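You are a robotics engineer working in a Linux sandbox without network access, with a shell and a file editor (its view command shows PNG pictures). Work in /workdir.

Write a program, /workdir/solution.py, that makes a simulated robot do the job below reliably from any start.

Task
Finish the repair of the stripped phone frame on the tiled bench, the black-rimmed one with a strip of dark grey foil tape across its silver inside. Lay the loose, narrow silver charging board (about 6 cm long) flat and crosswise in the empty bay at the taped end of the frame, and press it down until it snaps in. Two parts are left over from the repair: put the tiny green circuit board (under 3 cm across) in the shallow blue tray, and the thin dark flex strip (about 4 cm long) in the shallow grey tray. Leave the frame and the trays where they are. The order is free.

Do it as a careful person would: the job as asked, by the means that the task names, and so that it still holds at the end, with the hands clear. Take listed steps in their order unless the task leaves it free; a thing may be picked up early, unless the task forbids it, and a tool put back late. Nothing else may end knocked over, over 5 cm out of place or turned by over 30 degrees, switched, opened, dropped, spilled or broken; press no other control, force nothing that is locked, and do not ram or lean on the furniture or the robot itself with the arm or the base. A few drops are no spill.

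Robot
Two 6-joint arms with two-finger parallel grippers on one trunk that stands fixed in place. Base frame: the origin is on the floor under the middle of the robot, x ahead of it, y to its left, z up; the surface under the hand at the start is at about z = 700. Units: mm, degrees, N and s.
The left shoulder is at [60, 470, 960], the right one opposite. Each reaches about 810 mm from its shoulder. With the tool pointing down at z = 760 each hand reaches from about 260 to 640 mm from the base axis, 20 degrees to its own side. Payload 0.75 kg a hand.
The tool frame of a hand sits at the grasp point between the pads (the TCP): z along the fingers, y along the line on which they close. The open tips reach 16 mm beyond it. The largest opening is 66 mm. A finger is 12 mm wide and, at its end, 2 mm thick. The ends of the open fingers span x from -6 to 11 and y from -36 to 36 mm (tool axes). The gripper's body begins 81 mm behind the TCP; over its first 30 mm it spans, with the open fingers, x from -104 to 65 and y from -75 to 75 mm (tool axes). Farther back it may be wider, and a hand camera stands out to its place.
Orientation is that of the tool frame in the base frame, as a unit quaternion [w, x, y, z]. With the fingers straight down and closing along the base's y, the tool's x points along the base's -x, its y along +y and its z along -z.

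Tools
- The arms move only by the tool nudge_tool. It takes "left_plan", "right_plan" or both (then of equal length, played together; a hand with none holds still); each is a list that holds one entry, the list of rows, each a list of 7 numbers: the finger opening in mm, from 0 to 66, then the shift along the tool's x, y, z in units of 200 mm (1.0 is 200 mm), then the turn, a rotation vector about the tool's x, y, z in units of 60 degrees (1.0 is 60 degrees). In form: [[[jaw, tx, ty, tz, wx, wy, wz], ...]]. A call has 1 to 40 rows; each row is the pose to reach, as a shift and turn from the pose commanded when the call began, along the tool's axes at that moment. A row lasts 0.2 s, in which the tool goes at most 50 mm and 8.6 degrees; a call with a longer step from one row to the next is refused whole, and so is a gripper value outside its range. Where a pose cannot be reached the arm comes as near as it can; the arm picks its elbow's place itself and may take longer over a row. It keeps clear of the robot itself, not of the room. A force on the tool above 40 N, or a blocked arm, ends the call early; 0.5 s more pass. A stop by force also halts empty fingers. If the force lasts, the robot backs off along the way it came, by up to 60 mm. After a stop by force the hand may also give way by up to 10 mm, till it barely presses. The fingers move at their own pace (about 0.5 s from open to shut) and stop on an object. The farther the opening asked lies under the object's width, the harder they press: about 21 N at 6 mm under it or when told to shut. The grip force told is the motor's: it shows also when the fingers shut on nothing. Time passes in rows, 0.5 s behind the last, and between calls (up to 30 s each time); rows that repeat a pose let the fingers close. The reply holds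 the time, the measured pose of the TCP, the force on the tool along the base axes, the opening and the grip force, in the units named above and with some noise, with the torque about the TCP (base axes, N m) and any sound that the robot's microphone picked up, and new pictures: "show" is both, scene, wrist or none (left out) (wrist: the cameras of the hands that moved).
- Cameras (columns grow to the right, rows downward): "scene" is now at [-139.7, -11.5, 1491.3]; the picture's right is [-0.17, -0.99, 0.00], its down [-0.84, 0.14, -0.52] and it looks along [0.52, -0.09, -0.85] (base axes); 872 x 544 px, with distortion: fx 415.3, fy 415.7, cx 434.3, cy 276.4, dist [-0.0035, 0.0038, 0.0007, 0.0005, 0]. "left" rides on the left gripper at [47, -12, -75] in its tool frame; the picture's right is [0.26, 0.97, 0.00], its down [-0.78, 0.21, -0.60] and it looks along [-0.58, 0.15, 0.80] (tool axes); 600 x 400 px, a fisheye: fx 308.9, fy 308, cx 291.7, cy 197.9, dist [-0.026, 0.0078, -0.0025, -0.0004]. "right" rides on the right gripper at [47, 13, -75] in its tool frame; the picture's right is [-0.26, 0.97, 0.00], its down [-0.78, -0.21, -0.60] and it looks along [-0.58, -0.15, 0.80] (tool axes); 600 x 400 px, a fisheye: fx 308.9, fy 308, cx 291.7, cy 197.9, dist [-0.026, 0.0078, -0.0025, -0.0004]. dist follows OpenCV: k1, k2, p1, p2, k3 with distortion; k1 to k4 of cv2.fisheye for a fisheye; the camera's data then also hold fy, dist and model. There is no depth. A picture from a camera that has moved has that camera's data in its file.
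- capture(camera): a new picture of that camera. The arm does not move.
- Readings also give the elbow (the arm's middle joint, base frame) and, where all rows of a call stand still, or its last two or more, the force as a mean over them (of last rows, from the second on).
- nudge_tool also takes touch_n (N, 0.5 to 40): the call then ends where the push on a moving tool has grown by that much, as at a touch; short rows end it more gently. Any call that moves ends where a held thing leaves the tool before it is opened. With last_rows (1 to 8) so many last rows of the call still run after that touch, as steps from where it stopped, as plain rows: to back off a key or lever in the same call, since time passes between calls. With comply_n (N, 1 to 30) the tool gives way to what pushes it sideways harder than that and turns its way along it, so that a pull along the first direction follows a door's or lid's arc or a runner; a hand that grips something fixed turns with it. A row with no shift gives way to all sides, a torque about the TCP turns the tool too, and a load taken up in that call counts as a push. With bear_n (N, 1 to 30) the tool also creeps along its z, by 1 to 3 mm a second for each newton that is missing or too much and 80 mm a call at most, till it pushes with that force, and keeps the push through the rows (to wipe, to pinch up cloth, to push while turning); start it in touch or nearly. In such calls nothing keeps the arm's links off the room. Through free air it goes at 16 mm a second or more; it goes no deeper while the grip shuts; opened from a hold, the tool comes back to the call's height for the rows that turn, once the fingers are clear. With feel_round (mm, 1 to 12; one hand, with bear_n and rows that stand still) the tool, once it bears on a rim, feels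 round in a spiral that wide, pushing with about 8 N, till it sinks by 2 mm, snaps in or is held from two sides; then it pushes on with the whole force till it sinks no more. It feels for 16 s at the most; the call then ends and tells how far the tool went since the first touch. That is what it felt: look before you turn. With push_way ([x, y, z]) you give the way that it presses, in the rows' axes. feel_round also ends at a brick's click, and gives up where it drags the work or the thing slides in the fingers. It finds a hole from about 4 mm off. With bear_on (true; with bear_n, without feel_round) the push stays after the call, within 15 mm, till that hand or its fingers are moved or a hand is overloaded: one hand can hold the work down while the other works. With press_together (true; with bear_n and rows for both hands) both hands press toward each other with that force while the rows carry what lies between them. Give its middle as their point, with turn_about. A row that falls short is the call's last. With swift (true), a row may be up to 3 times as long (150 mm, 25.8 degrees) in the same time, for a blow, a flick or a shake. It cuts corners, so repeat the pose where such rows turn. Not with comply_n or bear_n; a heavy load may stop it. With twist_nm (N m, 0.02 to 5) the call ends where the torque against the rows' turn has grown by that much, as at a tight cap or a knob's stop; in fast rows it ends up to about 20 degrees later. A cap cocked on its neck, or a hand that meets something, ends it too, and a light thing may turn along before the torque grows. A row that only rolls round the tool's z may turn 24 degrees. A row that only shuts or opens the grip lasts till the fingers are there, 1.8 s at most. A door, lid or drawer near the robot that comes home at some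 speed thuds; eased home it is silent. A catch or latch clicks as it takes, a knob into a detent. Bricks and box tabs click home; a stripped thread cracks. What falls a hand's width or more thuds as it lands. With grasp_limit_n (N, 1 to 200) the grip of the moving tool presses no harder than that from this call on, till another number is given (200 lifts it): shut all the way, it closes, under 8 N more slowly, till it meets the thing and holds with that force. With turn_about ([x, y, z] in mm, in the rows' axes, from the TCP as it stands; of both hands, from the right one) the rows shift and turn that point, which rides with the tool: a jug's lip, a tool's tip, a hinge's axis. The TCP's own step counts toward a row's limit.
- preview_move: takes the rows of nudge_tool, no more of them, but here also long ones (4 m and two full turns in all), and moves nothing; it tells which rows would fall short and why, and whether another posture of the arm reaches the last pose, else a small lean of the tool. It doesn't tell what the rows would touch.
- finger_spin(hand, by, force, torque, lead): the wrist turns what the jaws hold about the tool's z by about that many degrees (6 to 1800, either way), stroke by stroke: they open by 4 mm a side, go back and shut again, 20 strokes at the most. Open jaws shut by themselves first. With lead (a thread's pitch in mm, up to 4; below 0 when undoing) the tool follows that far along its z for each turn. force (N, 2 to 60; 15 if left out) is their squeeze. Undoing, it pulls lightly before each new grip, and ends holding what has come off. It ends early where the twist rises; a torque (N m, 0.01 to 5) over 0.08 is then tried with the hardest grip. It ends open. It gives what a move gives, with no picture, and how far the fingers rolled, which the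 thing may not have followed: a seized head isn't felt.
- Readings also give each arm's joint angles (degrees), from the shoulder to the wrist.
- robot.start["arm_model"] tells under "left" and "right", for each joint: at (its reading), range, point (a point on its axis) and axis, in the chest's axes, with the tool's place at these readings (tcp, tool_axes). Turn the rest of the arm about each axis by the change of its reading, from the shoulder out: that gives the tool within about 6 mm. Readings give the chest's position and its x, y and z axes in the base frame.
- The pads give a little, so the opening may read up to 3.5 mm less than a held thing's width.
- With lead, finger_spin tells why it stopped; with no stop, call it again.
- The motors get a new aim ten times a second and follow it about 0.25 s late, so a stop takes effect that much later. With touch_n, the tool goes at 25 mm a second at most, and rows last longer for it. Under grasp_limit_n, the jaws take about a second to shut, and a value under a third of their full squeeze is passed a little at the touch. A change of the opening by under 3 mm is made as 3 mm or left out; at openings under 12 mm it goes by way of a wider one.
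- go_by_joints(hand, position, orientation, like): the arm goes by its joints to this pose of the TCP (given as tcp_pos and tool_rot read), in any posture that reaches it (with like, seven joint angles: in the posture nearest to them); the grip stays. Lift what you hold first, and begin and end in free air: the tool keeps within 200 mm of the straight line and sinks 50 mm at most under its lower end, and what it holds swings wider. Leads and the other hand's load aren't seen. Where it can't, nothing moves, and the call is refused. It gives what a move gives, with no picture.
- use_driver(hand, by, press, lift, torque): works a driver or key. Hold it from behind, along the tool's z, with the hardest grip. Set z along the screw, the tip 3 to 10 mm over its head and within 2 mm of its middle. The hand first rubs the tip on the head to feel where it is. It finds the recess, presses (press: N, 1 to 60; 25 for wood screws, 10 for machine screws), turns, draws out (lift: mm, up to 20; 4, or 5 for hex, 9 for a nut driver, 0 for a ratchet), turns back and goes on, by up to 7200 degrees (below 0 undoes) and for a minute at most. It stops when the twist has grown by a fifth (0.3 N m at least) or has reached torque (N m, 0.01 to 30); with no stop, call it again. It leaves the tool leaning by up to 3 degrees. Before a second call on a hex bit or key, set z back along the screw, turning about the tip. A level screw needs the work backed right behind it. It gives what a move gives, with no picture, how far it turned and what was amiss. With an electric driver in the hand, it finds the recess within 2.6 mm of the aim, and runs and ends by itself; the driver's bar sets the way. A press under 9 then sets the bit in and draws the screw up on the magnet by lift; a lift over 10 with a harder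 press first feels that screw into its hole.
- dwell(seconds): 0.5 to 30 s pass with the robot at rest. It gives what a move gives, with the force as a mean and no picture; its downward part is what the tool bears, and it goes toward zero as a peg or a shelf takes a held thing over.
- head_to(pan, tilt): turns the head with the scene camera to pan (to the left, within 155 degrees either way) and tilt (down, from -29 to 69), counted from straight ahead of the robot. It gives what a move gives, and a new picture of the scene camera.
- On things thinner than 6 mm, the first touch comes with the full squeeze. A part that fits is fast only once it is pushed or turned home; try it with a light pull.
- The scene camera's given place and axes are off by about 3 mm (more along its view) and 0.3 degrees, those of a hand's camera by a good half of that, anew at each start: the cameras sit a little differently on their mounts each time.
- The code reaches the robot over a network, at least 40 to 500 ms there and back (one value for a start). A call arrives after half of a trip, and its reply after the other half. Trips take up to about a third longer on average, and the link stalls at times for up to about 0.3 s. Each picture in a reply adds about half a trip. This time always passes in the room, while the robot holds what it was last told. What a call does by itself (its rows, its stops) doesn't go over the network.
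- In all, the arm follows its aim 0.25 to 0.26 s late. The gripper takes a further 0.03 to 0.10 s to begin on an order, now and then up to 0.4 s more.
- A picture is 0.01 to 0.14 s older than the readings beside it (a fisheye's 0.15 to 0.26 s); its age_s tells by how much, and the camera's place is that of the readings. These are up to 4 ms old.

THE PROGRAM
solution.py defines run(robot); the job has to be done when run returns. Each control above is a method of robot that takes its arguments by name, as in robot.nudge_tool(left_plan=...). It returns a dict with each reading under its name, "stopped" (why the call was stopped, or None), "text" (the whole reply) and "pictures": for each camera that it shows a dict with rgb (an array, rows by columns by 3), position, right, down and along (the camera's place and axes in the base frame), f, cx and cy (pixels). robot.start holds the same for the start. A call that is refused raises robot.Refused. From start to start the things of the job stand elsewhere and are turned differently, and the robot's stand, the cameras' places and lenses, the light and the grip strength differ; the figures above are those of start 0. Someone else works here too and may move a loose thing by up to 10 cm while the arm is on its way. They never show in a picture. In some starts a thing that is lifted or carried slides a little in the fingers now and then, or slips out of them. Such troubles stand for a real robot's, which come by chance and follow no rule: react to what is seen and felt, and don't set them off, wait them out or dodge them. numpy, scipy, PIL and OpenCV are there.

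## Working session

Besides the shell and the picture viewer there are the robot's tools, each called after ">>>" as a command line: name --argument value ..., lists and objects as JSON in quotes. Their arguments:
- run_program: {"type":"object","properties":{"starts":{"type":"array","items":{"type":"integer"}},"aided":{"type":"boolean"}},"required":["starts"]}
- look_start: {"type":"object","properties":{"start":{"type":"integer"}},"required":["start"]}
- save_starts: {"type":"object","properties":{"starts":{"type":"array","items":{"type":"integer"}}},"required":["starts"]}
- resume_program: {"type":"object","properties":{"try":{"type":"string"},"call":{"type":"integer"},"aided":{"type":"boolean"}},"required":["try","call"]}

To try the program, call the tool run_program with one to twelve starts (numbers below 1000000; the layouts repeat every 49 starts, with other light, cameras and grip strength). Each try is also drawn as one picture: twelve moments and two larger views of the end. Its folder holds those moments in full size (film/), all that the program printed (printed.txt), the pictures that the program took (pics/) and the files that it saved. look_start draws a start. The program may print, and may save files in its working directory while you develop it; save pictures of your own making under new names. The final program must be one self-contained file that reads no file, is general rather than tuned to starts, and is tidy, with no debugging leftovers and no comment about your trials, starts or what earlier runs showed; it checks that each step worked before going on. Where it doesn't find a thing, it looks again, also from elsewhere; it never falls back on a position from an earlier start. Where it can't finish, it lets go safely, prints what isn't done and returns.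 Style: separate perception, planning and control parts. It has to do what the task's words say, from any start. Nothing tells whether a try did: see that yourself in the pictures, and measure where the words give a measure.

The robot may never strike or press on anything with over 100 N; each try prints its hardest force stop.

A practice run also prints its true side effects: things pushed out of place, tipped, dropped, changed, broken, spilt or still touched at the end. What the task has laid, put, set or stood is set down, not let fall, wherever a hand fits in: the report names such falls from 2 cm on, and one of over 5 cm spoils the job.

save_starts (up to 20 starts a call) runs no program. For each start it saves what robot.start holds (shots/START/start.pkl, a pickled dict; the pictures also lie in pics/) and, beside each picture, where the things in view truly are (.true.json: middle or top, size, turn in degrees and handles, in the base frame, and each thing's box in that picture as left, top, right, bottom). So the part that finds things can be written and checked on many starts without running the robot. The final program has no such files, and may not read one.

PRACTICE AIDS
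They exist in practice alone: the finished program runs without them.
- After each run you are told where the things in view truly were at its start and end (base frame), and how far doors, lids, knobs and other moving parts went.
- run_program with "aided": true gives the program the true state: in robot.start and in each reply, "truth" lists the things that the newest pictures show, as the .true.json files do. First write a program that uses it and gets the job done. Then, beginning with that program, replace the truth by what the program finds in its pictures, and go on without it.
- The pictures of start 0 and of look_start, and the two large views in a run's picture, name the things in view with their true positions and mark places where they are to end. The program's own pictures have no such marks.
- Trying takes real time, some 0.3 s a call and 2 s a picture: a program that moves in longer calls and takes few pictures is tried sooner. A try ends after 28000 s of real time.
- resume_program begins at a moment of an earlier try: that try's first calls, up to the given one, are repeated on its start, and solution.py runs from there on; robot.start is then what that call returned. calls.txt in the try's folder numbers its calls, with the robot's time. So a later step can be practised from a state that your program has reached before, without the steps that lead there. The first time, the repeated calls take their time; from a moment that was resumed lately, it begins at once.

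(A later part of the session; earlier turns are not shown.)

View /tmp/v.png

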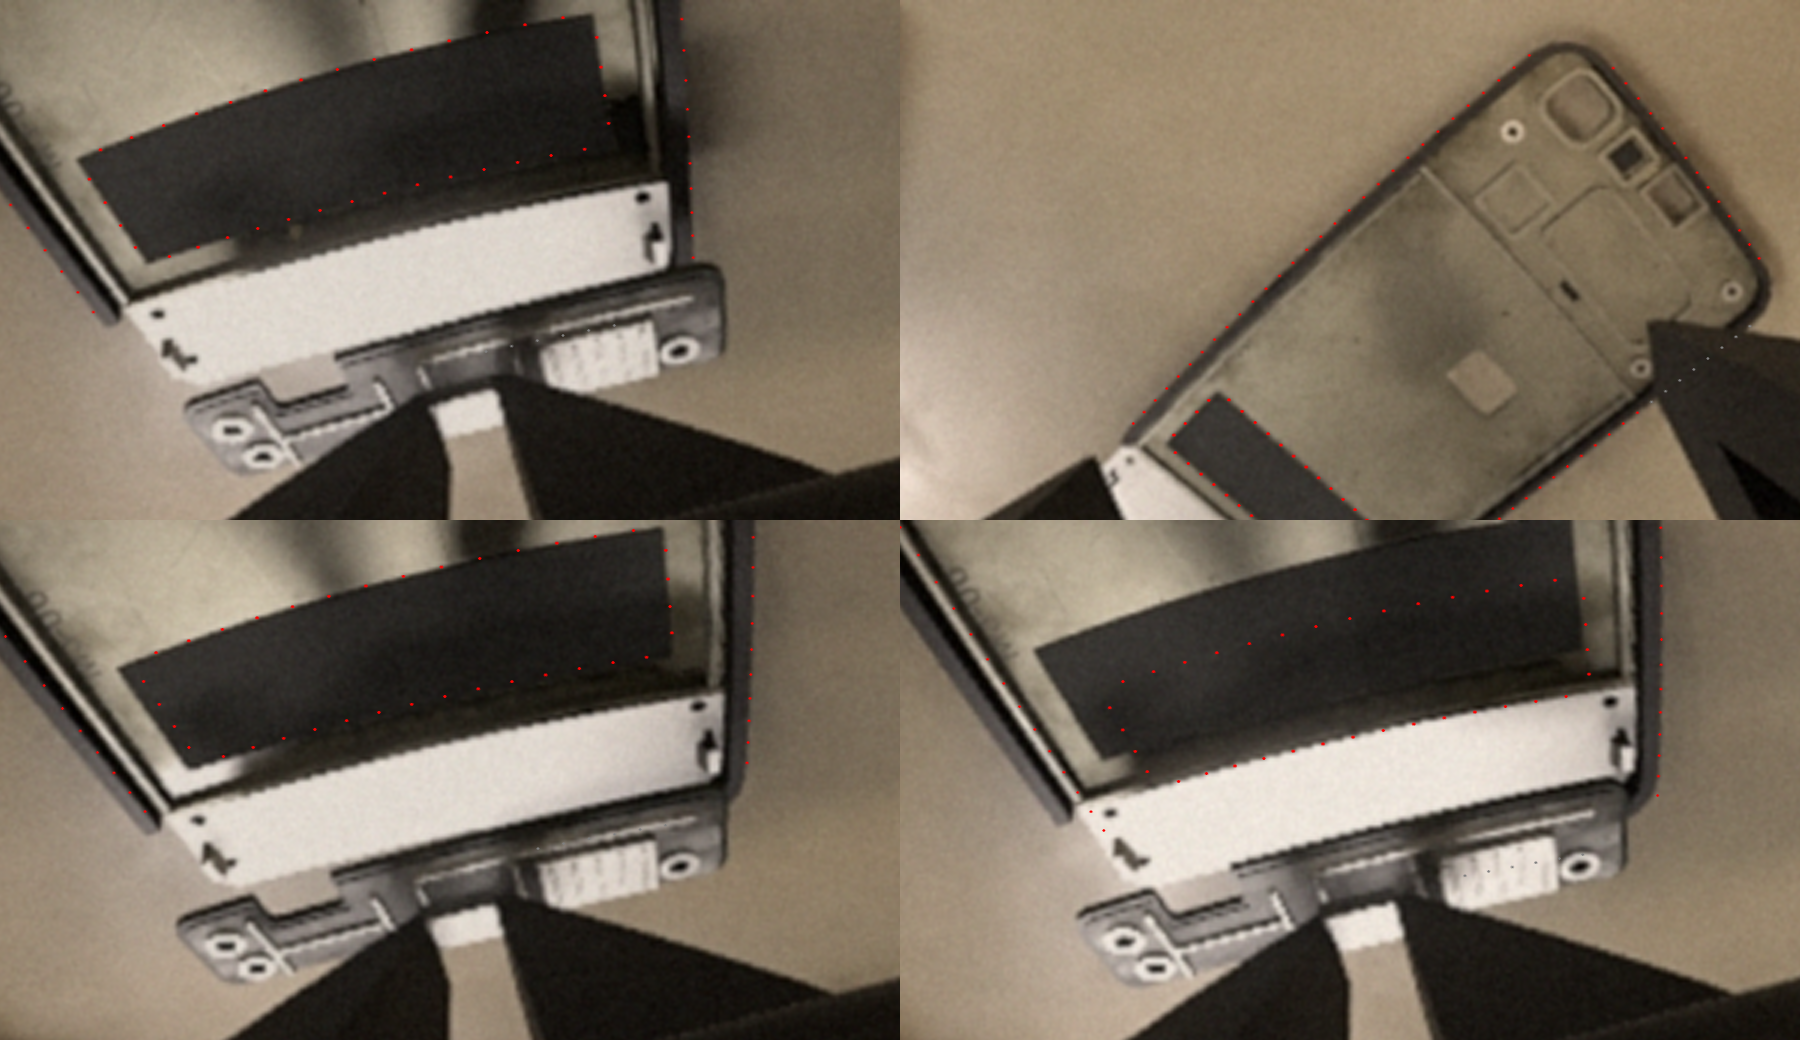

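```bash
cd /workdir; ls; ls runs | tail -5; wc -l src/*.py; ls -la /tmp/t42.pkl; ps aux | grep python | head
```

```text
__pycache__
build.sh
dev
pics
runs
shots
solution.py
src
src_v1
src_v2
src_v3
start0
tab.py
048_start30
048_start31
048_start32
048_start33
048_start34
    63 src/a_head.py
   184 src/b_shapes.py
   512 src/c_percept.py
   117 src/d_kin.py
   413 src/e_plan.py
   198 src/f_control.py
   508 src/g_job.py
  1995 total
agent    15293  0.0  0.0   4320  2652 ?        S    14:46   0:00 grep pythonls: cannot access '/tmp/t42.pkl': No such file or directory
```

```bash
cd /workdir; cat src/a_head.py src/b_shapes.py
```

```text
"""Finish the phone repair: snap the charging board into the frame and sort the two left-over parts.

Units are mm, degrees and N. Places are in the base frame, with the bench as a level plane.
The file has five parts: geometry, shapes, perception, planning and control; the job comes last.
"""
from contextlib import suppress
from copy import copy
from dataclasses import dataclass, replace
from itertools import permutations, product
from typing import NamedTuple

import cv2
import numpy as np
from scipy.ndimage import correlate1d, map_coordinates
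from scipy.spatial.transform import Rotation

BENCH_Z = 700.0
TIP = np.array([3.8, 0.0, 16.0])   # middle between the fingers' ends, in the tool frame
TIP_HALF = 4.9                     # half the length of a finger's end along the tool's x
UP = np.array([0.0, 0.0, 1.0])


# ------------------------------------------------------------------ geometry

def turn(vector):
    """Rotation matrix of a rotation vector in degrees."""
    return cv2.Rodrigues(np.radians(np.asarray(vector, float)))[0]


def turn_vector(rot):
    return Rotation.from_matrix(rot).as_rotvec(degrees=True)


def yawed(angle):
    return turn([0.0, 0.0, angle])


def rolled(angle):
    return turn([angle, 0.0, 0.0])


def yaw_of(rot):
    return np.degrees(np.arctan2(rot[1, 0], rot[0, 0]))


def heading(angle):
    return yawed(angle)[:, 0]


def wrap(angle, period=360.0):
    return (angle + period / 2) % period - period / 2


def hand_rotation(yaw, lean=0.0):
    """Fingers down, closing across the heading yaw; lean tips them forward along that heading."""
    return yawed(yaw) @ turn([0.0, -lean, 0.0]) @ np.diag([-1.0, 1.0, -1.0])


def tip_drop(lean):
    """How far the lowest corner of a leaning finger lies under the middle of its end."""
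    return TIP_HALF * abs(np.sin(np.radians(lean)))


# ------------------------------------------------------------------ shapes

class Shape:
    """What a thing looks like from above, in its own frame.

    paint lists polygons with their colours as shares of the bench's colour, the outline first.
    edges lists straight edges as (start, end, foot, top), each with the darker side on its left:
    an upright wall that shows its foot to a camera on its bright side and its top to any other.
    """

    def __init__(self, name, height, paint, edges=(), spacing=1.0, period=360.0, thing=None):
        self.name, self.height, self.paint, self.period = name, height, paint, period
        self.thing = thing or self   # the thing the right way up, if this is another side of it
        self.outline = np.array(paint[0][0], float)
        self.radius = np.linalg.norm(self.outline, axis=1).max()
        rows = []
        for start, end, foot, top in edges:
            start, end = np.array(start, float), np.array(end, float)
            length = np.linalg.norm(end - start)
            count = max(1, round(length / spacing))
            for part in (np.arange(count) + 0.8) / (count + 0.6):
                rows.append([*(start + part * (end - start)), *((end - start) / length), foot, top])
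        rows = np.array(rows).reshape(-1, 6)
        self.spots, self.ways, self.foot, self.top = rows[:, :2], rows[:, 2:4], rows[:, 4], rows[:, 5]

    def corners(self):
        return np.array([(x, y, z) for x, y in self.outline for z in (0.0, self.height)])

    def drawing(self, yaw, step, half, ground):
        """The thing turned by yaw on a plain ground, and the cells that it covers."""
        size = 2 * half + 1
        colours, cover = np.full((4 * size, 4 * size, 3), ground, np.float32), np.zeros((4 * size, 4 * size), np.float32)
        for corners, colour in self.paint:
            cells = 4 * (np.array(corners) @ yawed(yaw)[:2, :2].T / step + half) + 1.5
            cv2.fillPoly(colours, [np.round(16 * cells).astype(np.int32)], colour, shift=4)
            cv2.fillPoly(cover, [np.round(16 * cells).astype(np.int32)], 1.0, shift=4)
        return [cv2.resize(image, (size, size), interpolation=cv2.INTER_AREA) for image in (colours, cover)]

    def edges(self, eye):
        """Points on the edges as an eye in the thing's frame sees them, and their directions."""
        to_eye = eye[:2] - self.spots
        outside = to_eye[:, 0] * self.ways[:, 1] - to_eye[:, 1] * self.ways[:, 0] > 0
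        points = np.column_stack([self.spots, np.where(outside, self.foot, self.top)])
        return points, np.column_stack([self.ways, np.zeros(len(points))])


def ring(corners, foot, top):
    """The edges of a dark polygon whose corners run anticlockwise."""
    return [(a, b, foot, top) for a, b in zip(corners, corners[1:] + corners[:1])]


def box(x0, x1, y0, y1):
    return [(x0, y0), (x1, y0), (x1, y1), (x0, y1)]


def disc(x, y, radius):
    return [(x + radius * np.cos(angle), y + radius * np.sin(angle)) for angle in np.arange(6) * np.pi / 3]


def rounded(half_x, half_y, cut):
    x, y = half_x - cut, half_y - cut
    return [(-x, -half_y), (x, -half_y), (half_x, -y), (half_x, y), (x, half_y), (-x, half_y), (-half_x, y), (-half_x, -y)]


def mirrored(corners):
    return [(x, -y) for x, y in corners[::-1]]


def notched(inset):
    """The charging board's outline, drawn so far inside its edge."""
    corners = rounded(31.1 - inset, 8.05 - inset, 1.8)
    notch = [(11.5 - inset, inset - 8.05), (11.5 - inset, inset - 2.6), (20 + inset, inset - 2.6), (20 + inset, inset - 8.05)]
    return corners[:1] + notch + corners[1:]


BENCH, DARK = (1.0, 1.0, 1.0), (0.33, 0.34, 0.38)
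STRIP_OUTLINE = [(-21.56, -3.16), (18.26, -3.0), (20.15, 2.36), (-17.64, 3.2)]
STRIP_PAD = [(-18.4, -0.1), (-13.7, 1.9), (-12.6, -1.1), (-17.2, -3.0)]
STRIP_EDGES, STRIP_BACK_EDGES = ring(STRIP_OUTLINE, 0.0, 1.3), ring(mirrored(STRIP_OUTLINE), 0.0, 1.3)
GREEN_LABEL = box(-6.6, -3.0, 2.6, 5.5)[::-1]
GREEN_OUTLINE = [(-14.61, 1.89), (-14.42, -4.93), (-8.87, -4.36), (-7.63, -9.61), (1.27, -12.67),
                 (12.34, -12.76), (12.34, 4.94), (8.93, 10.2), (-10.28, 9.47)]
BOARD_HOLES = [disc(-25.0, 3.0, 1.1), disc(24.9, 3.05, 1.1), disc(25.8, -3.4, 1.1)]
BOARD_EDGES = [((-28, -8.1), (11.6, -8.1)), ((11.6, -8.1), (11.6, -2.8)), ((11.6, -2.8), (20.2, -2.8)),
               ((20.2, -2.8), (20.2, -8.1)), ((20.2, -8.1), (28, -8.1)), ((31.05, -5.5), (31.05, 5.5)),
               ((28, 8.1), (6, 8.1)), ((-6, 8.1), (-28, 8.1)), ((-31.05, 5.5), (-31.05, -5.5))]
PLATE_EDGES = [((10.3, -7.3), (-27, -7.3)), ((10.7, -2.5), (10.7, -6.5)), ((20.2, -2), (11.6, -2)), ((27.5, -7.25), (22, -7.25)),
               ((30, 4.5), (30, -4.5)), ((14, 7.2), (27.5, 7.2)), ((-27, 7.2), (-6, 7.2)), ((-30.2, -4.5), (-30.2, 4.5))]
CONNECTOR_EDGES = [((6.2, 7), (6.2, 5.5)), ((6.6, 5.3), (12.3, 5.3))]
HOLE_EDGES = [edge for hole in BOARD_HOLES for edge in ring(hole, 2.5, 2.5)]
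TAPE = box(-47.0, -29.0, -28.0, 28.0)
RIM_EDGES = [((-68, -36.2), (68, -36.2)), ((75.2, -28), (75.2, 28)), ((68, 36.2), (-52, 36.2)), ((-75.2, -5), (-75.2, -28))]

STRIP = Shape("flex strip", 1.3, [(STRIP_OUTLINE, DARK), (STRIP_PAD, (1.0, 0.85, 0.5))],
              STRIP_EDGES + STRIP_EDGES[1::2] + ring(STRIP_PAD, 1.1, 1.1)[:2])
STRIP_BACK = Shape(STRIP.name, 1.3, [(mirrored(STRIP_OUTLINE), DARK)], STRIP_BACK_EDGES + STRIP_BACK_EDGES[1::2], thing=STRIP)
STRIP_ON_EDGE = Shape(STRIP.name, 5.8, [(box(-20, 20, -1.5, 1.5), DARK)], ring(box(-19.3, 19.3, -0.5, 0.5), 0.0, 5.8),
                      period=180.0, thing=STRIP)
GREEN = Shape("green board", 1.2,
              [(GREEN_OUTLINE, (0.4, 0.55, 0.35)), (box(-6.5, 0, -6.5, -1), DARK), (box(2, 9.5, -10, -2), DARK),
               (GREEN_LABEL, BENCH)], ring(GREEN_OUTLINE, 0.0, 1.2) + ring(GREEN_LABEL, 1.1, 1.1))
GREEN_BACK = Shape(GREEN.name, 1.2, [(mirrored(GREEN_OUTLINE), (0.4, 0.55, 0.35))], ring(mirrored(GREEN_OUTLINE), 0.0, 1.2), thing=GREEN)
BOARD = Shape("charging board", 4.0,
              [(notched(0), (0.42, 0.45, 0.48)), (notched(0.9), (0.78, 0.83, 0.92)),
               (box(-22.5, -10, -3.7, 6.5), (1.0, 1.05, 1.15)), (box(-4.3, 4, 0.7, 7.7), (1.0, 1.05, 1.15)),
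               (box(6, 12.7, 5, 8), DARK)] + [(hole, DARK) for hole in BOARD_HOLES],
              [(a, b, 0.0, 1.25) for a, b in BOARD_EDGES] + HOLE_EDGES, 1.2)
BOARD_FACE = Shape("charging board's face", 4.0, BOARD.paint, [(a, b, 1.1, 1.1) for a, b in PLATE_EDGES] + 2 * HOLE_EDGES, 1.2)
BOARD_MARKS = Shape("charging board's dark marks", 4.0, BOARD.paint,
                    [(a, b, 0.6, 1.2) for a, b in BOARD_EDGES + CONNECTOR_EDGES] + 4 * HOLE_EDGES, 1.2)
FRAME = Shape("phone frame", 4.6,
              [(rounded(75.2, 36.2, 4), DARK), (rounded(72.5, 33.5, 3), (0.95, 1.05, 1.1)),
               (box(-75.2, -52, -2, 36.2), (1.0, 1.05, 1.1)), (TAPE, DARK), (box(28, 72, -33, 33), (0.7, 0.77, 0.8))],
              ring(TAPE, 1.45, 1.45) * 2 + [(a, b, 0.0, 4.6) for a, b in RIM_EDGES], 4.0)
BLUE_TRAY = Shape("blue tray", 24.0, [(rounded(97, 67, 6), (0.15, 0.35, 0.65)), (rounded(86, 56, 4), (0.3, 0.65, 1.25))],
                  period=180.0)
GREY_TRAY = Shape("grey tray", 24.0, [(rounded(97, 67, 6), (0.5, 0.55, 0.62)), (rounded(86, 56, 4), (0.95, 1.05, 1.3))],
                  period=180.0)
CAN = Shape("can, with a margin", 144.0, [(rounded(42, 42, 18), (0.8, 0.2, 0.2))])
STAND = Shape("robot's stand, with a margin", 142.0, [(box(-500, 184, -900, 900), DARK)])
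LOOKS = {STRIP: (STRIP, STRIP_BACK, STRIP_ON_EDGE), GREEN: (GREEN, GREEN_BACK)}


class Fingers:
    """The outline of both fingertips at one opening, in the tool frame."""

    def __init__(self, gap):
        self.gap = gap

    def edges(self, eye):
        points, ways = [], []
        for side in (1, -1):
            y = self.gap / 2
            lines = [((8.7, y, 16), (-1.1, y, 16)), ((11.7, y + 8.4, 1), (8.7, y + 2.1, 16))]
            if abs(side * y - eye[1]) > 8:
                lines.append(((-1.1, y, 16), (-6.3, y + 1.4, 1)))
            for start, end in np.array(lines) * [1, side, 1]:
                points.append(start + np.linspace(0.12, 0.88, 10)[:, None] * (end - start))
                ways.append(np.tile(side * (end - start) / np.linalg.norm(end - start), (10, 1)))
        return np.vstack(points), np.vstack(ways)

    def solids(self):
        """Corners of convex bodies that cover the fingers."""
        y = self.gap / 2
        blade = [(8.7, y, 16), (-1.1, y, 16), (8.7, y + 2.1, 16), (-1.1, y + 2.1, 16),
                 (19, y + 23, -34), (19, y + 2, -34), (-18.5, y + 4, -34), (-18.5, y + 23, -34)]
        root = [(x, y + out, z) for x in (-30, 21) for out in (2, 33) for z in (-36, -70)]
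        return [np.array(body, float) * [1, side, 1] for body in (blade, root) for side in (1, -1)]


@dataclass
class Place:
    """Where a thing lies: its origin, its heading and the height of its underside."""
    shape: Shape
    x: float
    y: float
    yaw: float
    z: float = BENCH_Z

    @property
    def origin(self):
        return np.array([self.x, self.y, self.z])

    def point(self, x=0.0, y=0.0, z=0.0):
        return self.origin + yawed(self.yaw) @ [x, y, z]

    def local(self, points):
        return (np.asarray(points, float) - self.origin) @ yawed(self.yaw)

    def clearance(self, points):
        """Level distance from points to the thing's bounding box; negative inside it."""
        low, high = self.shape.outline.min(0), self.shape.outline.max(0)
        local = self.local(points)[..., :2]
        over = np.maximum(low - local, local - high)
        return np.linalg.norm(np.maximum(over, 0), axis=-1) + np.minimum(over.max(-1), 0)


def distance(place, other):
    return np.hypot(place.x - other.x, place.y - other.y)


def is_near(place, other, reach, angle, period=360.0):
    return distance(place, other) < reach and abs(wrap(place.yaw - other.yaw, period)) < angle
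```

```bash
cd /workdir; cat src/c_percept.py
```

```text
# ------------------------------------------------------------------ perception

NOISE = 0.03   # contrast that the bare bench shows
WORK_MIDDLE, WORK_RADIUS, WORK_X = np.array([420.0, 0.0]), 460.0, (190.0, 680.0)


@dataclass(frozen=True)
class Sign:
    """How a thing is told: the grid step and least likeness for a hand camera and for the head camera, the least
    share of its edges that must match, and the least sum of that and its likeness where it was not known to lie."""
    step: float
    likeness: float
    far_step: float
    far_likeness: float
    matched: float = 0.0
    evidence: float = 0.0


SIGNS = {STRIP: Sign(1.0, 0.5, 2.0, 0.55, 0.57, 1.48), GREEN: Sign(1.0, 0.45, 2.0, 0.5, 0.5, 1.13),
         BOARD: Sign(1.0, 0.38, 2.0, 0.3, 0.54, 1.2), FRAME: Sign(2.0, 0.35, 3.0, 0.5, 0.68),
         BLUE_TRAY: Sign(4.0, 0.35, 5.0, 0.45), GREY_TRAY: Sign(4.0, 0.35, 5.0, 0.4)}
REACHES = (6, 4, 3, 2, 1.5, 1.5)   # pixels within which an edge is sought, round by round
# A fit may settle on edges that run beside the right ones. These shifts and turns lead on from there.
NEAR_MISSES = {STRIP: list(product((-5, 0, 5), (0,), (0, 180))),
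               FRAME: sorted(product(range(-10, 11, 2), range(-10, 11, 2), (0,)), key=np.linalg.norm)}
TILTS = [(roll, 0, 0) for roll in (0, -14, 14, -28, 28)] + [(0, -9, 0), (0, 9, 0)]   # of a board on the frame's rim
TRAYS = (BLUE_TRAY, GREY_TRAY)
LARGE = (*TRAYS, FRAME)


class Picture:
    """One camera picture with its lens model and the camera's pose as the robot tells it."""

    def __init__(self, data):
        self.rgb = np.asarray(data["rgb"])
        self.grey = cv2.GaussianBlur(self.rgb.astype(np.float32).mean(2), (0, 0), 0.7)
        self.eye = np.array(data["position"], float)
        axes = np.array([data["right"], data["down"], data["along"]], float).T
        self.axes = Rotation.from_matrix(axes).as_matrix()
        self.focal = np.array([data["f"], data.get("fy", data["f"])])
        self.centre = np.array([data["cx"], data["cy"]])
        self.dist = np.array(data["dist"], float)
        self.fisheye = data["model"] == "fisheye"
        self.hidden = np.zeros(self.grey.shape, np.uint8)
        if self.fisheye:
            rows, cols = np.indices(self.grey.shape)
            self.hidden[np.hypot(cols - self.centre[0], rows - self.centre[1]) > 0.985 * self.focal[0]] = 1

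    def lens(self, points):
        """Pixels of points given in the camera's own frame."""
        x, y, z, k = points[..., 0], points[..., 1], points[..., 2], self.dist
        if self.fisheye:
            radius = np.maximum(np.hypot(x, y), 1e-9)
            angle = np.arctan2(radius, z)
            gain = angle * np.polyval([*k[3::-1], 1.0], angle ** 2) / radius
            u, v = x * gain, y * gain
        else:
            x, y = x / np.maximum(z, 1.0), y / np.maximum(z, 1.0)
            square = x * x + y * y
            gain = np.polyval([k[4], k[1], k[0], 1.0], square)
            u = x * gain + 2 * k[2] * x * y + k[3] * (square + 2 * x * x)
            v = y * gain + 2 * k[3] * x * y + k[2] * (square + 2 * y * y)
        return np.stack([u, v], -1) * self.focal + self.centre

    def pixels(self, points):
        return self.lens((np.asarray(points, float) - self.eye) @ self.axes)

    def shows(self, pixels):
        return map_coordinates(self.hidden, pixels.T[::-1], order=0, cval=1) == 0

    def hide(self, corners):
        """Mask a convex body whose corners are given in the camera's own frame."""
        parts = np.linspace(0, 1, 8)[:, None, None, None]
        wires = (corners[:, None] * parts + corners[None] * (1 - parts)).reshape(-1, 3)
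        hull = cv2.convexHull(np.clip(self.lens(wires), -3000, 3000).round().astype(np.int32))
        cv2.fillConvexPoly(self.hidden, hull, 1)
        cv2.polylines(self.hidden, [hull], True, 1, 5)

    def inside(self, edge):
        """The same picture with all that lies beyond the bench's front edge masked."""
        masked = copy(self)
        masked.hidden = self.hidden.copy()
        for y in self.eye[1] + np.arange(-120, 120, 30):
            patch = np.array([(*corner, BENCH_Z) for corner in box(edge - 40, edge, y, y + 30)])
            masked.hide((patch - self.eye) @ self.axes)
        return masked

    def top_view(self, middle, half, step, z):
        """The level plane at height z seen from above: colours, what is visible, and the grid's offsets."""
        offsets = np.arange(-int(half / step), int(half / step) + 1) * step
        xs, ys = np.meshgrid(middle[0] + offsets, middle[1] + offsets)
        at = self.pixels(np.dstack([xs, ys, np.full_like(xs, z)])).astype(np.float32)
        spread = np.linalg.norm(at[len(at) // 2, len(at) // 2] - at[len(at) // 2, len(at) // 2 + 1])
        colours = cv2.remap(cv2.GaussianBlur(self.rgb, (0, 0), 0.35 * spread), at, None, cv2.INTER_LINEAR)
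        hidden = cv2.remap(self.hidden, at, None, cv2.INTER_NEAREST, borderValue=1)
        return colours, cv2.dilate(hidden, np.ones((3, 3), np.uint8)) == 0, offsets

    def colours(self, points):
        """Colours at those of the points that are visible."""
        at = self.pixels(points)
        at = at[self.shows(at)].round().astype(int)
        return self.rgb[at[:, 1], at[:, 0]].astype(float)


def find_steps(picture, pixels, normals, reach):
    """Along each normal, the offset and the height of the strongest step from dark to bright."""
    offsets = np.arange(-reach - 1, reach + 1.01, 0.5)
    at = pixels[:, None] + offsets[None, :, None] * normals[:, None]
    profile = map_coordinates(picture.grey, [at[..., 1], at[..., 0]], order=1, mode="nearest")
    slope, offsets = profile[:, 2:] - profile[:, :-2], offsets[1:-1]
    best = np.argmax((slope * np.exp(-0.35 * (offsets / reach) ** 2))[:, 1:-1], 1) + 1
    before, peak, after = (slope[np.arange(len(best)), best + k] for k in (-1, 0, 1))
    shift = 0.5 * (before - after) / np.minimum(before - 2 * peak + after, -1e-6)
    return offsets[best] + 0.5 * np.clip(shift, -1, 1), np.where((peak >= before) & (peak >= after), peak, 0.0)


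@dataclass
class Fit:
    values: np.ndarray
    covariance: np.ndarray
    seen: float      # share of the shape's edge points that the picture shows
    matched: float   # share of those that lie on an edge of the picture


class Sighting(NamedTuple):
    place: Place
    fit: Fit
    likeness: float

    def merit(self):
        """How well it is borne out; a thing is likelier to lie the right way up."""
        shape = self.place.shape
        return self.fit.matched * min(self.fit.seen / 0.7, 1.0) * (1.0 if shape is shape.thing else 0.9) + 0.7 * self.likeness * (shape is not FRAME)


def fit_edges(picture, shape, pose, prior, covariance, reaches, start=None):
    """Adjust values, from start or from their Gaussian prior, until the shape's edges lie on those of the picture.

    pose(values) gives the shape's rotation and origin in the camera's frame.
    """
    values, stiffness = np.array(prior if start is None else start), np.linalg.inv(covariance)

    def project(trial, points):
        rot, origin = pose(trial)
        return picture.lens(points @ rot.T + origin)

    for reach in reaches:
        rot, origin = pose(values)
        points, ways = shape.edges(-rot.T @ origin)
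        pixels = project(values, points)
        along = project(values, points + 0.1 * ways) - pixels
        normals = along[:, ::-1] * [-1, 1] / np.linalg.norm(along, axis=1, keepdims=True)
        offsets, heights = find_steps(picture, pixels, normals, reach)
        seen = picture.shows(pixels)
        used = seen & (heights > 2.5)
        found = pixels + offsets[:, None] * normals
        slopes = np.array([((project(values + 1e-3 * unit, points) - pixels) * normals).sum(1) / 1e-3
                           for unit in np.eye(len(values))]).T
        scale = max(0.35, reach / 4)
        for _ in range(5):
            misses = ((project(values, points) - found) * normals).sum(1)
            weights = used / (1 + (misses / scale) ** 2) / (1.4 * scale) ** 2
            information = slopes.T @ (slopes * weights[:, None]) + stiffness
            values -= np.linalg.solve(information, slopes.T @ (weights * misses) + stiffness @ (values - prior))
    matched = (used & (np.abs(misses) < 0.7)).sum() / max(seen.sum(), 1)
    return Fit(values, np.linalg.inv(information), seen.mean(), matched)


def contrasts(colours, visible, reach):
    """Brightness and two hues of each cell against its surroundings, which takes out shade and glare."""
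    mix = np.array([[1 / 3, 1 / 3, 1 / 3], [1.2, 0.0, -1.2], [-1.0, 2.0, -1.0]], np.float32)
    weight = visible.astype(np.float32)[..., None]
    values = cv2.GaussianBlur(np.log(colours + 0.08) @ mix.T, (0, 0), 0.6) * weight
    around = cv2.GaussianBlur(values, (0, 0), reach) / (cv2.GaussianBlur(weight, (0, 0), reach)[..., None] + 1e-3)
    return (values - around) * weight


def candidates(picture, shape, middle, radius, step, count, z=BENCH_Z, ground=BENCH):
    """The places within radius of middle that look most like the shape, as (likeness, place), best first."""
    reach = max(0.12 * shape.radius / step, 2.0)
    half = int(shape.radius / step + 1.5 * reach) + 1
    yaws = np.linspace(0, shape.period, int(np.radians(shape.period) * shape.radius / (2 * step)) + 6, endpoint=False)
    colours, visible, offsets = picture.top_view(middle, radius + (half + 1) * step, step, z + 0.4 * shape.height)
    field = contrasts(colours.astype(np.float32) / 130, visible, reach)
    energy, scores = (field ** 2).sum(2) + NOISE ** 2, []
    for yaw in yaws:
        drawing, cover = shape.drawing(yaw, step, half, ground)
        zone = (cv2.GaussianBlur(cover, (0, 0), reach) > 0.06).astype(np.float32)
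        pattern = contrasts(drawing, np.ones(cover.shape, bool), reach) * zone[..., None]
        pattern /= np.linalg.norm(pattern)
        shown = cv2.matchTemplate(visible.astype(np.float32), (pattern ** 2).sum(2), cv2.TM_CCORR) if picture.fisheye else 1.0
        scores.append(cv2.matchTemplate(field, pattern, cv2.TM_CCORR)
                      / np.sqrt(cv2.matchTemplate(energy, zone, cv2.TM_CCORR) * np.maximum(shown, 0.55)))
    scores, found = np.array(scores), []
    near = max(2, int(0.4 * shape.radius / step))
    for _ in range(count):
        k, row, col = np.unravel_index(scores.argmax(), scores.shape)
        place = Place(shape, middle[0] + offsets[col + half], middle[1] + offsets[row + half], yaws[k], z)
        found.append((float(scores[k, row, col]), place))
        alike = np.abs(wrap(yaws - yaws[k], shape.period)) < 100
        scores[alike, max(0, row - near):row + near + 1, max(0, col - near):col + near + 1] = 0
    return found


def edge_candidates(picture, shape, middle, radius, count):
    """The poses within radius of middle in which a shape's edges best meet those of the picture.

    Each comes as (likeness, rotation, origin). The ground may be any, and the shape may lean on something.
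    """
    step, found = 0.5, []
    half = int(shape.radius / step) + 3
    colours, visible, offsets = picture.top_view(middle, radius + (half + 1) * step, step, middle[2] + shape.top.mean())
    grey = cv2.GaussianBlur(np.log(colours.mean(2, dtype=np.float32) + 10), (0, 0), 1.0)
    slopes = np.dstack(np.gradient(grey)[::-1]) * visible[..., None]
    slopes /= np.linalg.norm(slopes, axis=2, keepdims=True) + 0.04
    slant = (middle - picture.eye)[:2] / (picture.eye - middle)[2]
    for yaw, tilt in product(range(0, 360, 2), TILTS):
        rot, pattern = yawed(yaw) @ turn(tilt), np.zeros((2 * half + 1, 2 * half + 1, 2), np.float32)
        spots = shape.spots @ (rot[:2, :2] + np.outer(slant, rot[2, :2])).T
        cols, rows = np.clip(spots / step + half, 0, 2 * half).round().astype(int).T
        np.add.at(pattern, (rows, cols), (shape.ways[:, ::-1] * [1, -1]) @ yawed(yaw)[:2, :2].T / len(rows))
        scores = cv2.matchTemplate(slopes, pattern, cv2.TM_CCORR)
        row, col = np.unravel_index(scores.argmax(), scores.shape)
        found.append((scores[row, col], rot, middle + [offsets[col + half], offsets[row + half], 0.0]))
    distinct = []
    for likeness, rot, origin in sorted(found, key=lambda option: -option[0])[:60]:
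        if all(np.linalg.norm(origin - at) > 2.5 or np.linalg.norm(turn_vector(rot @ other.T)) > 5 for _, other, at in distinct):
            distinct.append((likeness, rot, origin))
    trace("edge likeness", [(round(float(a), 2), round(p[0]), round(p[1]), round(yaw_of(r))) for a, r, p in distinct[:4]])
    return distinct[:count]


def find_bench_edge(picture, y, low, high):
    """The bench's front edge between two values of x: where it crosses y and its slant in degrees, or None.

    Narrow strips of the top view vote for each sharp step in them, and the straight line with most votes wins.
    """
    step, middle = (picture.eye[2] - BENCH_Z) / 260, (low + high) / 2
    colours, visible, offsets = picture.top_view((middle, y), max(high - middle, 150 * step) + 12 * step, step, BENCH_Z)

    def strips(cells):
        return cells[:len(cells) // 8 * 8].reshape(-1, 8, *cells.shape[1:]).mean(1)

    seen = cv2.erode((strips(visible) == 1).astype(np.uint8), np.ones((1, 13), np.uint8)).astype(float)
    side = np.array([1.0, 1.0, 0.3, -0.2, -0.3, -0.27])
    sharp = (correlate1d(strips(np.log(colours + 12.0)), np.r_[-side[::-1], 0.0, side], axis=1) ** 2).sum(2)
    slants = np.arange(-12, 12.01, 0.2)
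    cols = np.arange(len(offsets)) + np.outer(np.tan(np.radians(slants)), strips(offsets) / step)[..., None]
    rows = np.broadcast_to(np.arange(len(seen))[:, None], cols.shape)
    votes, voters = (map_coordinates(cells, [rows, cols], order=1).sum(1) for cells in (seen * sharp / (sharp + 0.0225), seen))
    scores = votes / (voters + 3) * (np.abs(offsets) <= high - middle)
    k, col = np.unravel_index(scores.argmax(), scores.shape)
    # Where the bench's front face shows, its lower edge makes a second line a little farther out.
    inner = scores[max(0, k - 4):k + 5].max(0) * (offsets > offsets[col] + 2.5) * (offsets < offsets[col] + 12)
    crossing = middle + offsets[inner.argmax() if inner.max() > 0.8 * scores[k, col] else col]
    trace("edge", scores[k, col], middle + offsets[col], inner.max(), crossing, slants[k])
    return (crossing, slants[k]) if scores[k, col] > 0.5 else None


class HandEye:
    """A hand camera, and the running estimate of how far the hand truly lies from its readings.

    The error is a shift of the fingertips and a turn about them. Every thing that is seen lying
    on the level bench tells the tilt and the height of the hand, and so improves it.
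    """

    def __init__(self, side, start):
        picture = Picture(start["pictures"][side])
        tcp, rot = tool_reading(start, side)
        self.side = side
        self.given_eye, self.mount_axes = rot.T @ (picture.eye - tcp), rot.T @ picture.axes
        self.mount_eye, self.calibration = self.given_eye, 0.5
        self.calibrate(picture, start[side + "_finger_gap"])
        self.error = np.zeros(6)
        self.covariance = np.diag(np.square([1.0, 1.0, 5.0, 3.0, 3.0, 3.0]))
        self.last_tip, self.last_rot = tcp, rot

    def calibrate(self, picture, gap):
        """Find the camera's true place on the hand from the wide open fingertips; the best picture counts."""
        fit = fit_edges(picture, Fingers(gap), lambda values: (self.mount_axes.T, -self.mount_axes.T @ values),
                        self.given_eye, np.eye(3) * 16.0, (14, 9, 5, 3, 2, 2))
        if fit.matched > self.calibration:
            self.mount_eye, self.calibration = fit.values, fit.matched

    def true_pose(self, tip, rot, error=None):
        error = self.error if error is None else error
        return tip + error[:3], turn(error[3:]) @ rot

    def read_pose(self, tip, rot):
        return tip - self.error[:3], turn(self.error[3:]).T @ rot

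    def picture(self, reply):
        """The hand's picture in a reply, with the fingers masked."""
        picture, gap = Picture(reply["pictures"][self.side]), reply[self.side + "_finger_gap"]
        if gap > 60 and self.calibration < 0.8:
            self.calibrate(picture, gap)
        picture.read_rot = picture.axes @ self.mount_axes.T
        picture.read_tip = np.array(reply[self.side + "_tcp_pos"]) + picture.read_rot @ TIP
        for body in Fingers(gap).solids():
            picture.hide((body - self.mount_eye) @ self.mount_axes)
        way = np.linalg.norm(picture.read_tip - self.last_tip) / 100 + np.linalg.norm(turn_vector(picture.read_rot @ self.last_rot.T)) / 15
        self.last_tip, self.last_rot = picture.read_tip, picture.read_rot
        self.covariance = self.covariance + np.diag(
            np.square([0.05, 0.05, 0.5, 0.08, 0.08, 0.1]) + way * np.square([0.1, 0.1, 1.5, 0.6, 0.6, 0.3]))
        self.aim(picture)
        return picture

    def camera_pose(self, picture, error):
        tip, rot = self.true_pose(picture.read_tip, picture.read_rot, error)
        return tip + rot @ (self.mount_eye - TIP), rot @ self.mount_axes

    def aim(self, picture):
        picture.eye, picture.axes = self.camera_pose(picture, self.error)

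    def fit(self, picture, guess, reaches, earlier=None):
        """Fit the hand's error, from where an earlier fit left it, and the place of a level thing; nothing is kept yet."""
        def pose(values):
            eye, axes = self.camera_pose(picture, values[:6])
            return axes.T @ yawed(values[8]), axes.T @ ([values[6], values[7], guess.z] - eye)

        covariance, prior = np.diag(np.square([0.0] * 6 + [8.0, 8.0, 6.0])), np.r_[self.error, guess.x, guess.y, guess.yaw]
        covariance[:6, :6] = self.covariance
        fit = fit_edges(picture, guess.shape, pose, prior, covariance, reaches, earlier and np.r_[earlier.values[:6], prior[6:]])
        return Place(guess.shape, *fit.values[6:], guess.z), fit

    def keep(self, picture, fit):
        self.error, self.covariance = fit.values[:6], fit.covariance[:6, :6]
        self.aim(picture)

    def correct(self, index, change, doubt):
        """Take in a measurement, with so much doubt, by which one of the error's values should change."""
        gain = self.covariance[index] / (self.covariance[index, index] + doubt ** 2)
        self.error = self.error + gain * change
        self.covariance = self.covariance - np.outer(gain, self.covariance[index])

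    def bench_edge(self, picture, low, high):
        """The x of the bench's front edge, or None. The edge runs along y, and so tells the hand's heading."""
        self.aim(picture)
        tip = self.true_pose(picture.read_tip, picture.read_rot)[0]
        line = find_bench_edge(picture, tip[1], low, high)
        if line is None:
            return None
        self.correct(5, line[1], 0.8)
        self.aim(picture)
        return tip[0] + (line[0] - tip[0]) * np.cos(np.radians(line[1]))

    def sightings(self, picture, known, found):
        """Fits of a thing from where it was known to lie and from the places (likeness, place) that look like it."""
        def sighting(guess, reaches, earlier=None):
            place, fit = self.fit(picture, guess, reaches, earlier)
            likeness = max([likeness for likeness, other in found if is_near(place, other, 9, 15, 180)] + [SIGNS[thing].likeness])
            return Sighting(place, fit, likeness)

        thing, tried = known.shape.thing, []
        for wider in ((), (9, 6), (12, 9)) if thing in (BOARD, FRAME) else ((),):
            tried += [sighting(guess, wider + REACHES) for guess in [place for _, place in found] + [known]]
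            best = max(tried, key=Sighting.merit)
            if best.fit.matched > 0.8:
                break
        for x, y, flip in NEAR_MISSES.get(thing, ()):
            guess = Place(known.shape, *best.place.point(x, y)[:2], best.place.yaw + flip, known.z)
            tried.append(sighting(guess, REACHES, best.fit))
            if thing is FRAME and tried[-1].fit.matched > 0.82:
                break
        return tried

    def locate(self, picture, known, radius, free, ground=BENCH):
        """Where a thing lies now, given where it was last seen; None if the picture does not show it.

        free(place) tells whether it can lie there. It may have fallen on another side.
        """
        thing, tried = known.shape.thing, []
        sign = SIGNS[thing]
        for shape in LOOKS.get(thing, [thing]):
            found = candidates(picture, shape, known.origin, radius, sign.step, 4, known.z, ground)
            trace('likeness', shape.name, [(round(a, 2), round(p.x), round(p.y), round(p.yaw)) for a, p in found])
            found = [(likeness, place) for likeness, place in found if likeness > sign.likeness and free(place)]
            if not len(shape.spots):
                return found[0][1] if found else None
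            tried += self.sightings(picture, replace(known, shape=shape), found)
            place, fit, likeness = max(tried, key=Sighting.merit)
            trace("locate", LOOKS.get(thing, [thing]).index(place.shape), place, "like", likeness, "seen", fit.seen, "matched", fit.matched, fit.values[2:5], np.sqrt(np.diag(fit.covariance))[2:5])
            if fit.matched > 0.77:
                break
        credible = is_near(place, known, 5, 5) or likeness + fit.matched > sign.evidence
        if credible and fit.matched > sign.matched and fit.seen > (0.3 if thing is FRAME else 0.4) and (thing is not BOARD or free(place)):
            self.keep(picture, fit)
            return place
        self.covariance = self.covariance + np.diag(np.square([0.0, 0.0, 1.5, 0.8, 0.8, 0.0]))
        return None


class BoardFit:
    """The charging board's pose, fitted near a guess by one set of its edges.

    doubt tells how well its height and its tilt are known.
    """

    def __init__(self, picture, shape, rot, origin, doubt):
        def in_camera(values):
            return picture.axes.T @ rot @ turn(values[3:]), picture.axes.T @ (origin + rot @ values[:3] - picture.eye)

        self.picture, self.in_camera = picture, in_camera
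        self.spread = np.diag(np.square([2.0, 2.0, 0.7 * doubt, 2.0 * doubt, 2.0 * doubt, 3.0]))
        fit = fit_edges(picture, shape, in_camera, np.zeros(6), self.spread, (4, 3, 2, 1.5, 1.5))
        self.values, self.seen, self.matched = fit.values, fit.seen, fit.matched
        self.rot, self.origin = rot @ turn(fit.values[3:]), origin + rot @ fit.values[:3]

    def merit(self, likeness, other):
        """How well the likeness of the guess, the fitted edges and another set of edges bear the pose out."""
        check = fit_edges(self.picture, other, self.in_camera, self.values, self.spread, (1.5,))
        trace("merit", likeness, self.matched, check.matched, self.seen)
        return (likeness + self.matched + check.matched) * min(1.0, 0.55 + 0.6 * self.seen)

    def mask(self):
        self.picture.hide((BOARD.corners() @ self.rot.T + self.origin - self.picture.eye) @ self.picture.axes)


def locate_on_frame(picture, middle, radius):
    """Where the charging board lies on the frame or leans on it, within radius of middle; None if it does not show.

    It is sought by its bright face and then, as it may be turned from the light, by its dark marks.
    """
    top, best = 1.45, None
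    for shape, other in permutations((BOARD_FACE, BOARD_MARKS)):
        if top < 1.75:
            for likeness, rot, origin in edge_candidates(picture, shape, np.r_[middle[:2], BENCH_Z + 3], radius, 12):
                fit = BoardFit(picture, shape, rot, origin, 2.5)
                if (merit := fit.merit(likeness, other)) > top:
                    top, best = merit, fit
    trace("track", top, best and (best.values, best.seen, best.matched))
    return best and Place(BOARD, *best.origin[:2], yaw_of(best.rot), max(best.origin[2], BENCH_Z + 1))


class BoardInHand:
    """The charging board's pose in the fingers, followed by sight as it may slide there.

    It may also hang rolled about its length. That is left so, for it falls flat when it is let go.
    """

    def __init__(self, place, tip, rot):
        self.rot, self.origin, self.roll = rot.T @ yawed(place.yaw), rot.T @ (place.origin - tip), 0.0

    def pose(self, tip, rot):
        return rot @ self.rot, tip + rot @ self.origin

    def hand_pose(self, place, height):
        """The pose of the hand that holds the board's lower edge level, so high over a place."""
        rot, hang = yawed(place.yaw) @ self.rot.T, np.abs(BOARD.outline @ rolled(self.roll)[2, :2]).max()
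        return place.origin + (height + hang) * UP - rot @ self.origin, rot

    def follow(self, eye, picture):
        """Take in a picture, and tell whether the board shows in it. Its height and slope show less well and count less."""
        facing, at = self.pose(*eye.true_pose(picture.read_tip, picture.read_rot))
        shifts, best = sorted(product(range(-4, 5, 2), range(-4, 5, 2), (0,)), key=np.linalg.norm), None
        for shift, roll in product(shifts, (self.roll, 0, -12, 12, -24, 24)):
            fit = BoardFit(picture, BOARD_FACE, facing @ rolled(roll), at + facing @ shift, 1.0)
            if fit.seen > 0.3 and fit.matched > (best.matched + 0.05 if best else 0.5):
                best = fit
                if fit.matched > 0.75:
                    break
        if best:
            best.mask()
            yaw, slope, self.roll = Rotation.from_matrix(facing.T @ best.rot).as_euler("ZYX", degrees=True)
            self.origin = self.origin + self.rot @ ((best.origin - at) @ facing * [1.0, 1.0, 0.4])
            self.rot = self.rot @ turn([0.0, 0.4 * slope, yaw])
            trace("roll", self.roll, best.seen, best.matched)
        return best is not None


def survey(picture):
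    """The likely places of each thing in a picture of the head camera, best first."""
    likely = {}
    for shape in (*LARGE, GREEN, STRIP, BOARD):
        sign = SIGNS[shape]
        found = candidates(picture, shape, WORK_MIDDLE, WORK_RADIUS, sign.far_step, 3 if shape in LARGE else 12)
        taken = [places[0] for other, places in likely.items() if places and other in LARGE]
        trace("survey", [(round(a, 2), round(p.x), round(p.y)) for a, p in found[:5]])
        likely[shape] = [place for likeness, place in found
                         if likeness > sign.far_likeness and WORK_X[0] < place.x < WORK_X[1]
                         and all(other.clearance(place.origin) > 0 for other in taken)
                         and (shape in LARGE or lies_free(picture, place))][:3]
    return likely


def lies_free(picture, place):
    """Whether the bright bench shows on most sides of a place."""
    around = np.array([place.origin + (place.shape.radius + 6) * heading(angle) for angle in range(0, 360, 15)])
    colours, _, _ = picture.top_view(WORK_MIDDLE, 200, 10.0, BENCH_Z)
    brightness = picture.colours(around).mean(1)
    return (brightness > 0.5 * np.percentile(colours.mean(2), 70)).sum() > 0.7 * len(around)


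def find_cans(picture):
    """The places of upright red cans in a picture of the head camera."""
    votes = []
    for height in np.linspace(-10, 110, 8):
        colours, visible, offsets = picture.top_view(WORK_MIDDLE, 620, 6.0, BENCH_Z + height)
        votes.append(visible & (colours[..., 0] > 1.8 * colours[..., 1:].max(2) + 5))
    score, cans = cv2.blur(np.mean(votes, 0), (7, 7)), []
    while score.max() > 0.35 and len(cans) < 3:
        row, col = np.unravel_index(score.argmax(), score.shape)
        cans.append(Place(CAN, WORK_MIDDLE[0] + offsets[col], WORK_MIDDLE[1] + offsets[row], 0.0))
        cv2.circle(score, (int(col), int(row)), 25, 0.0, -1)
    return cans


def tool_reading(reply, side):
    w, x, y, z = reply[side + "_tool_rot"]
    return np.array(reply[side + "_tcp_pos"], float), Rotation.from_quat([x, y, z, w]).as_matrix()
```

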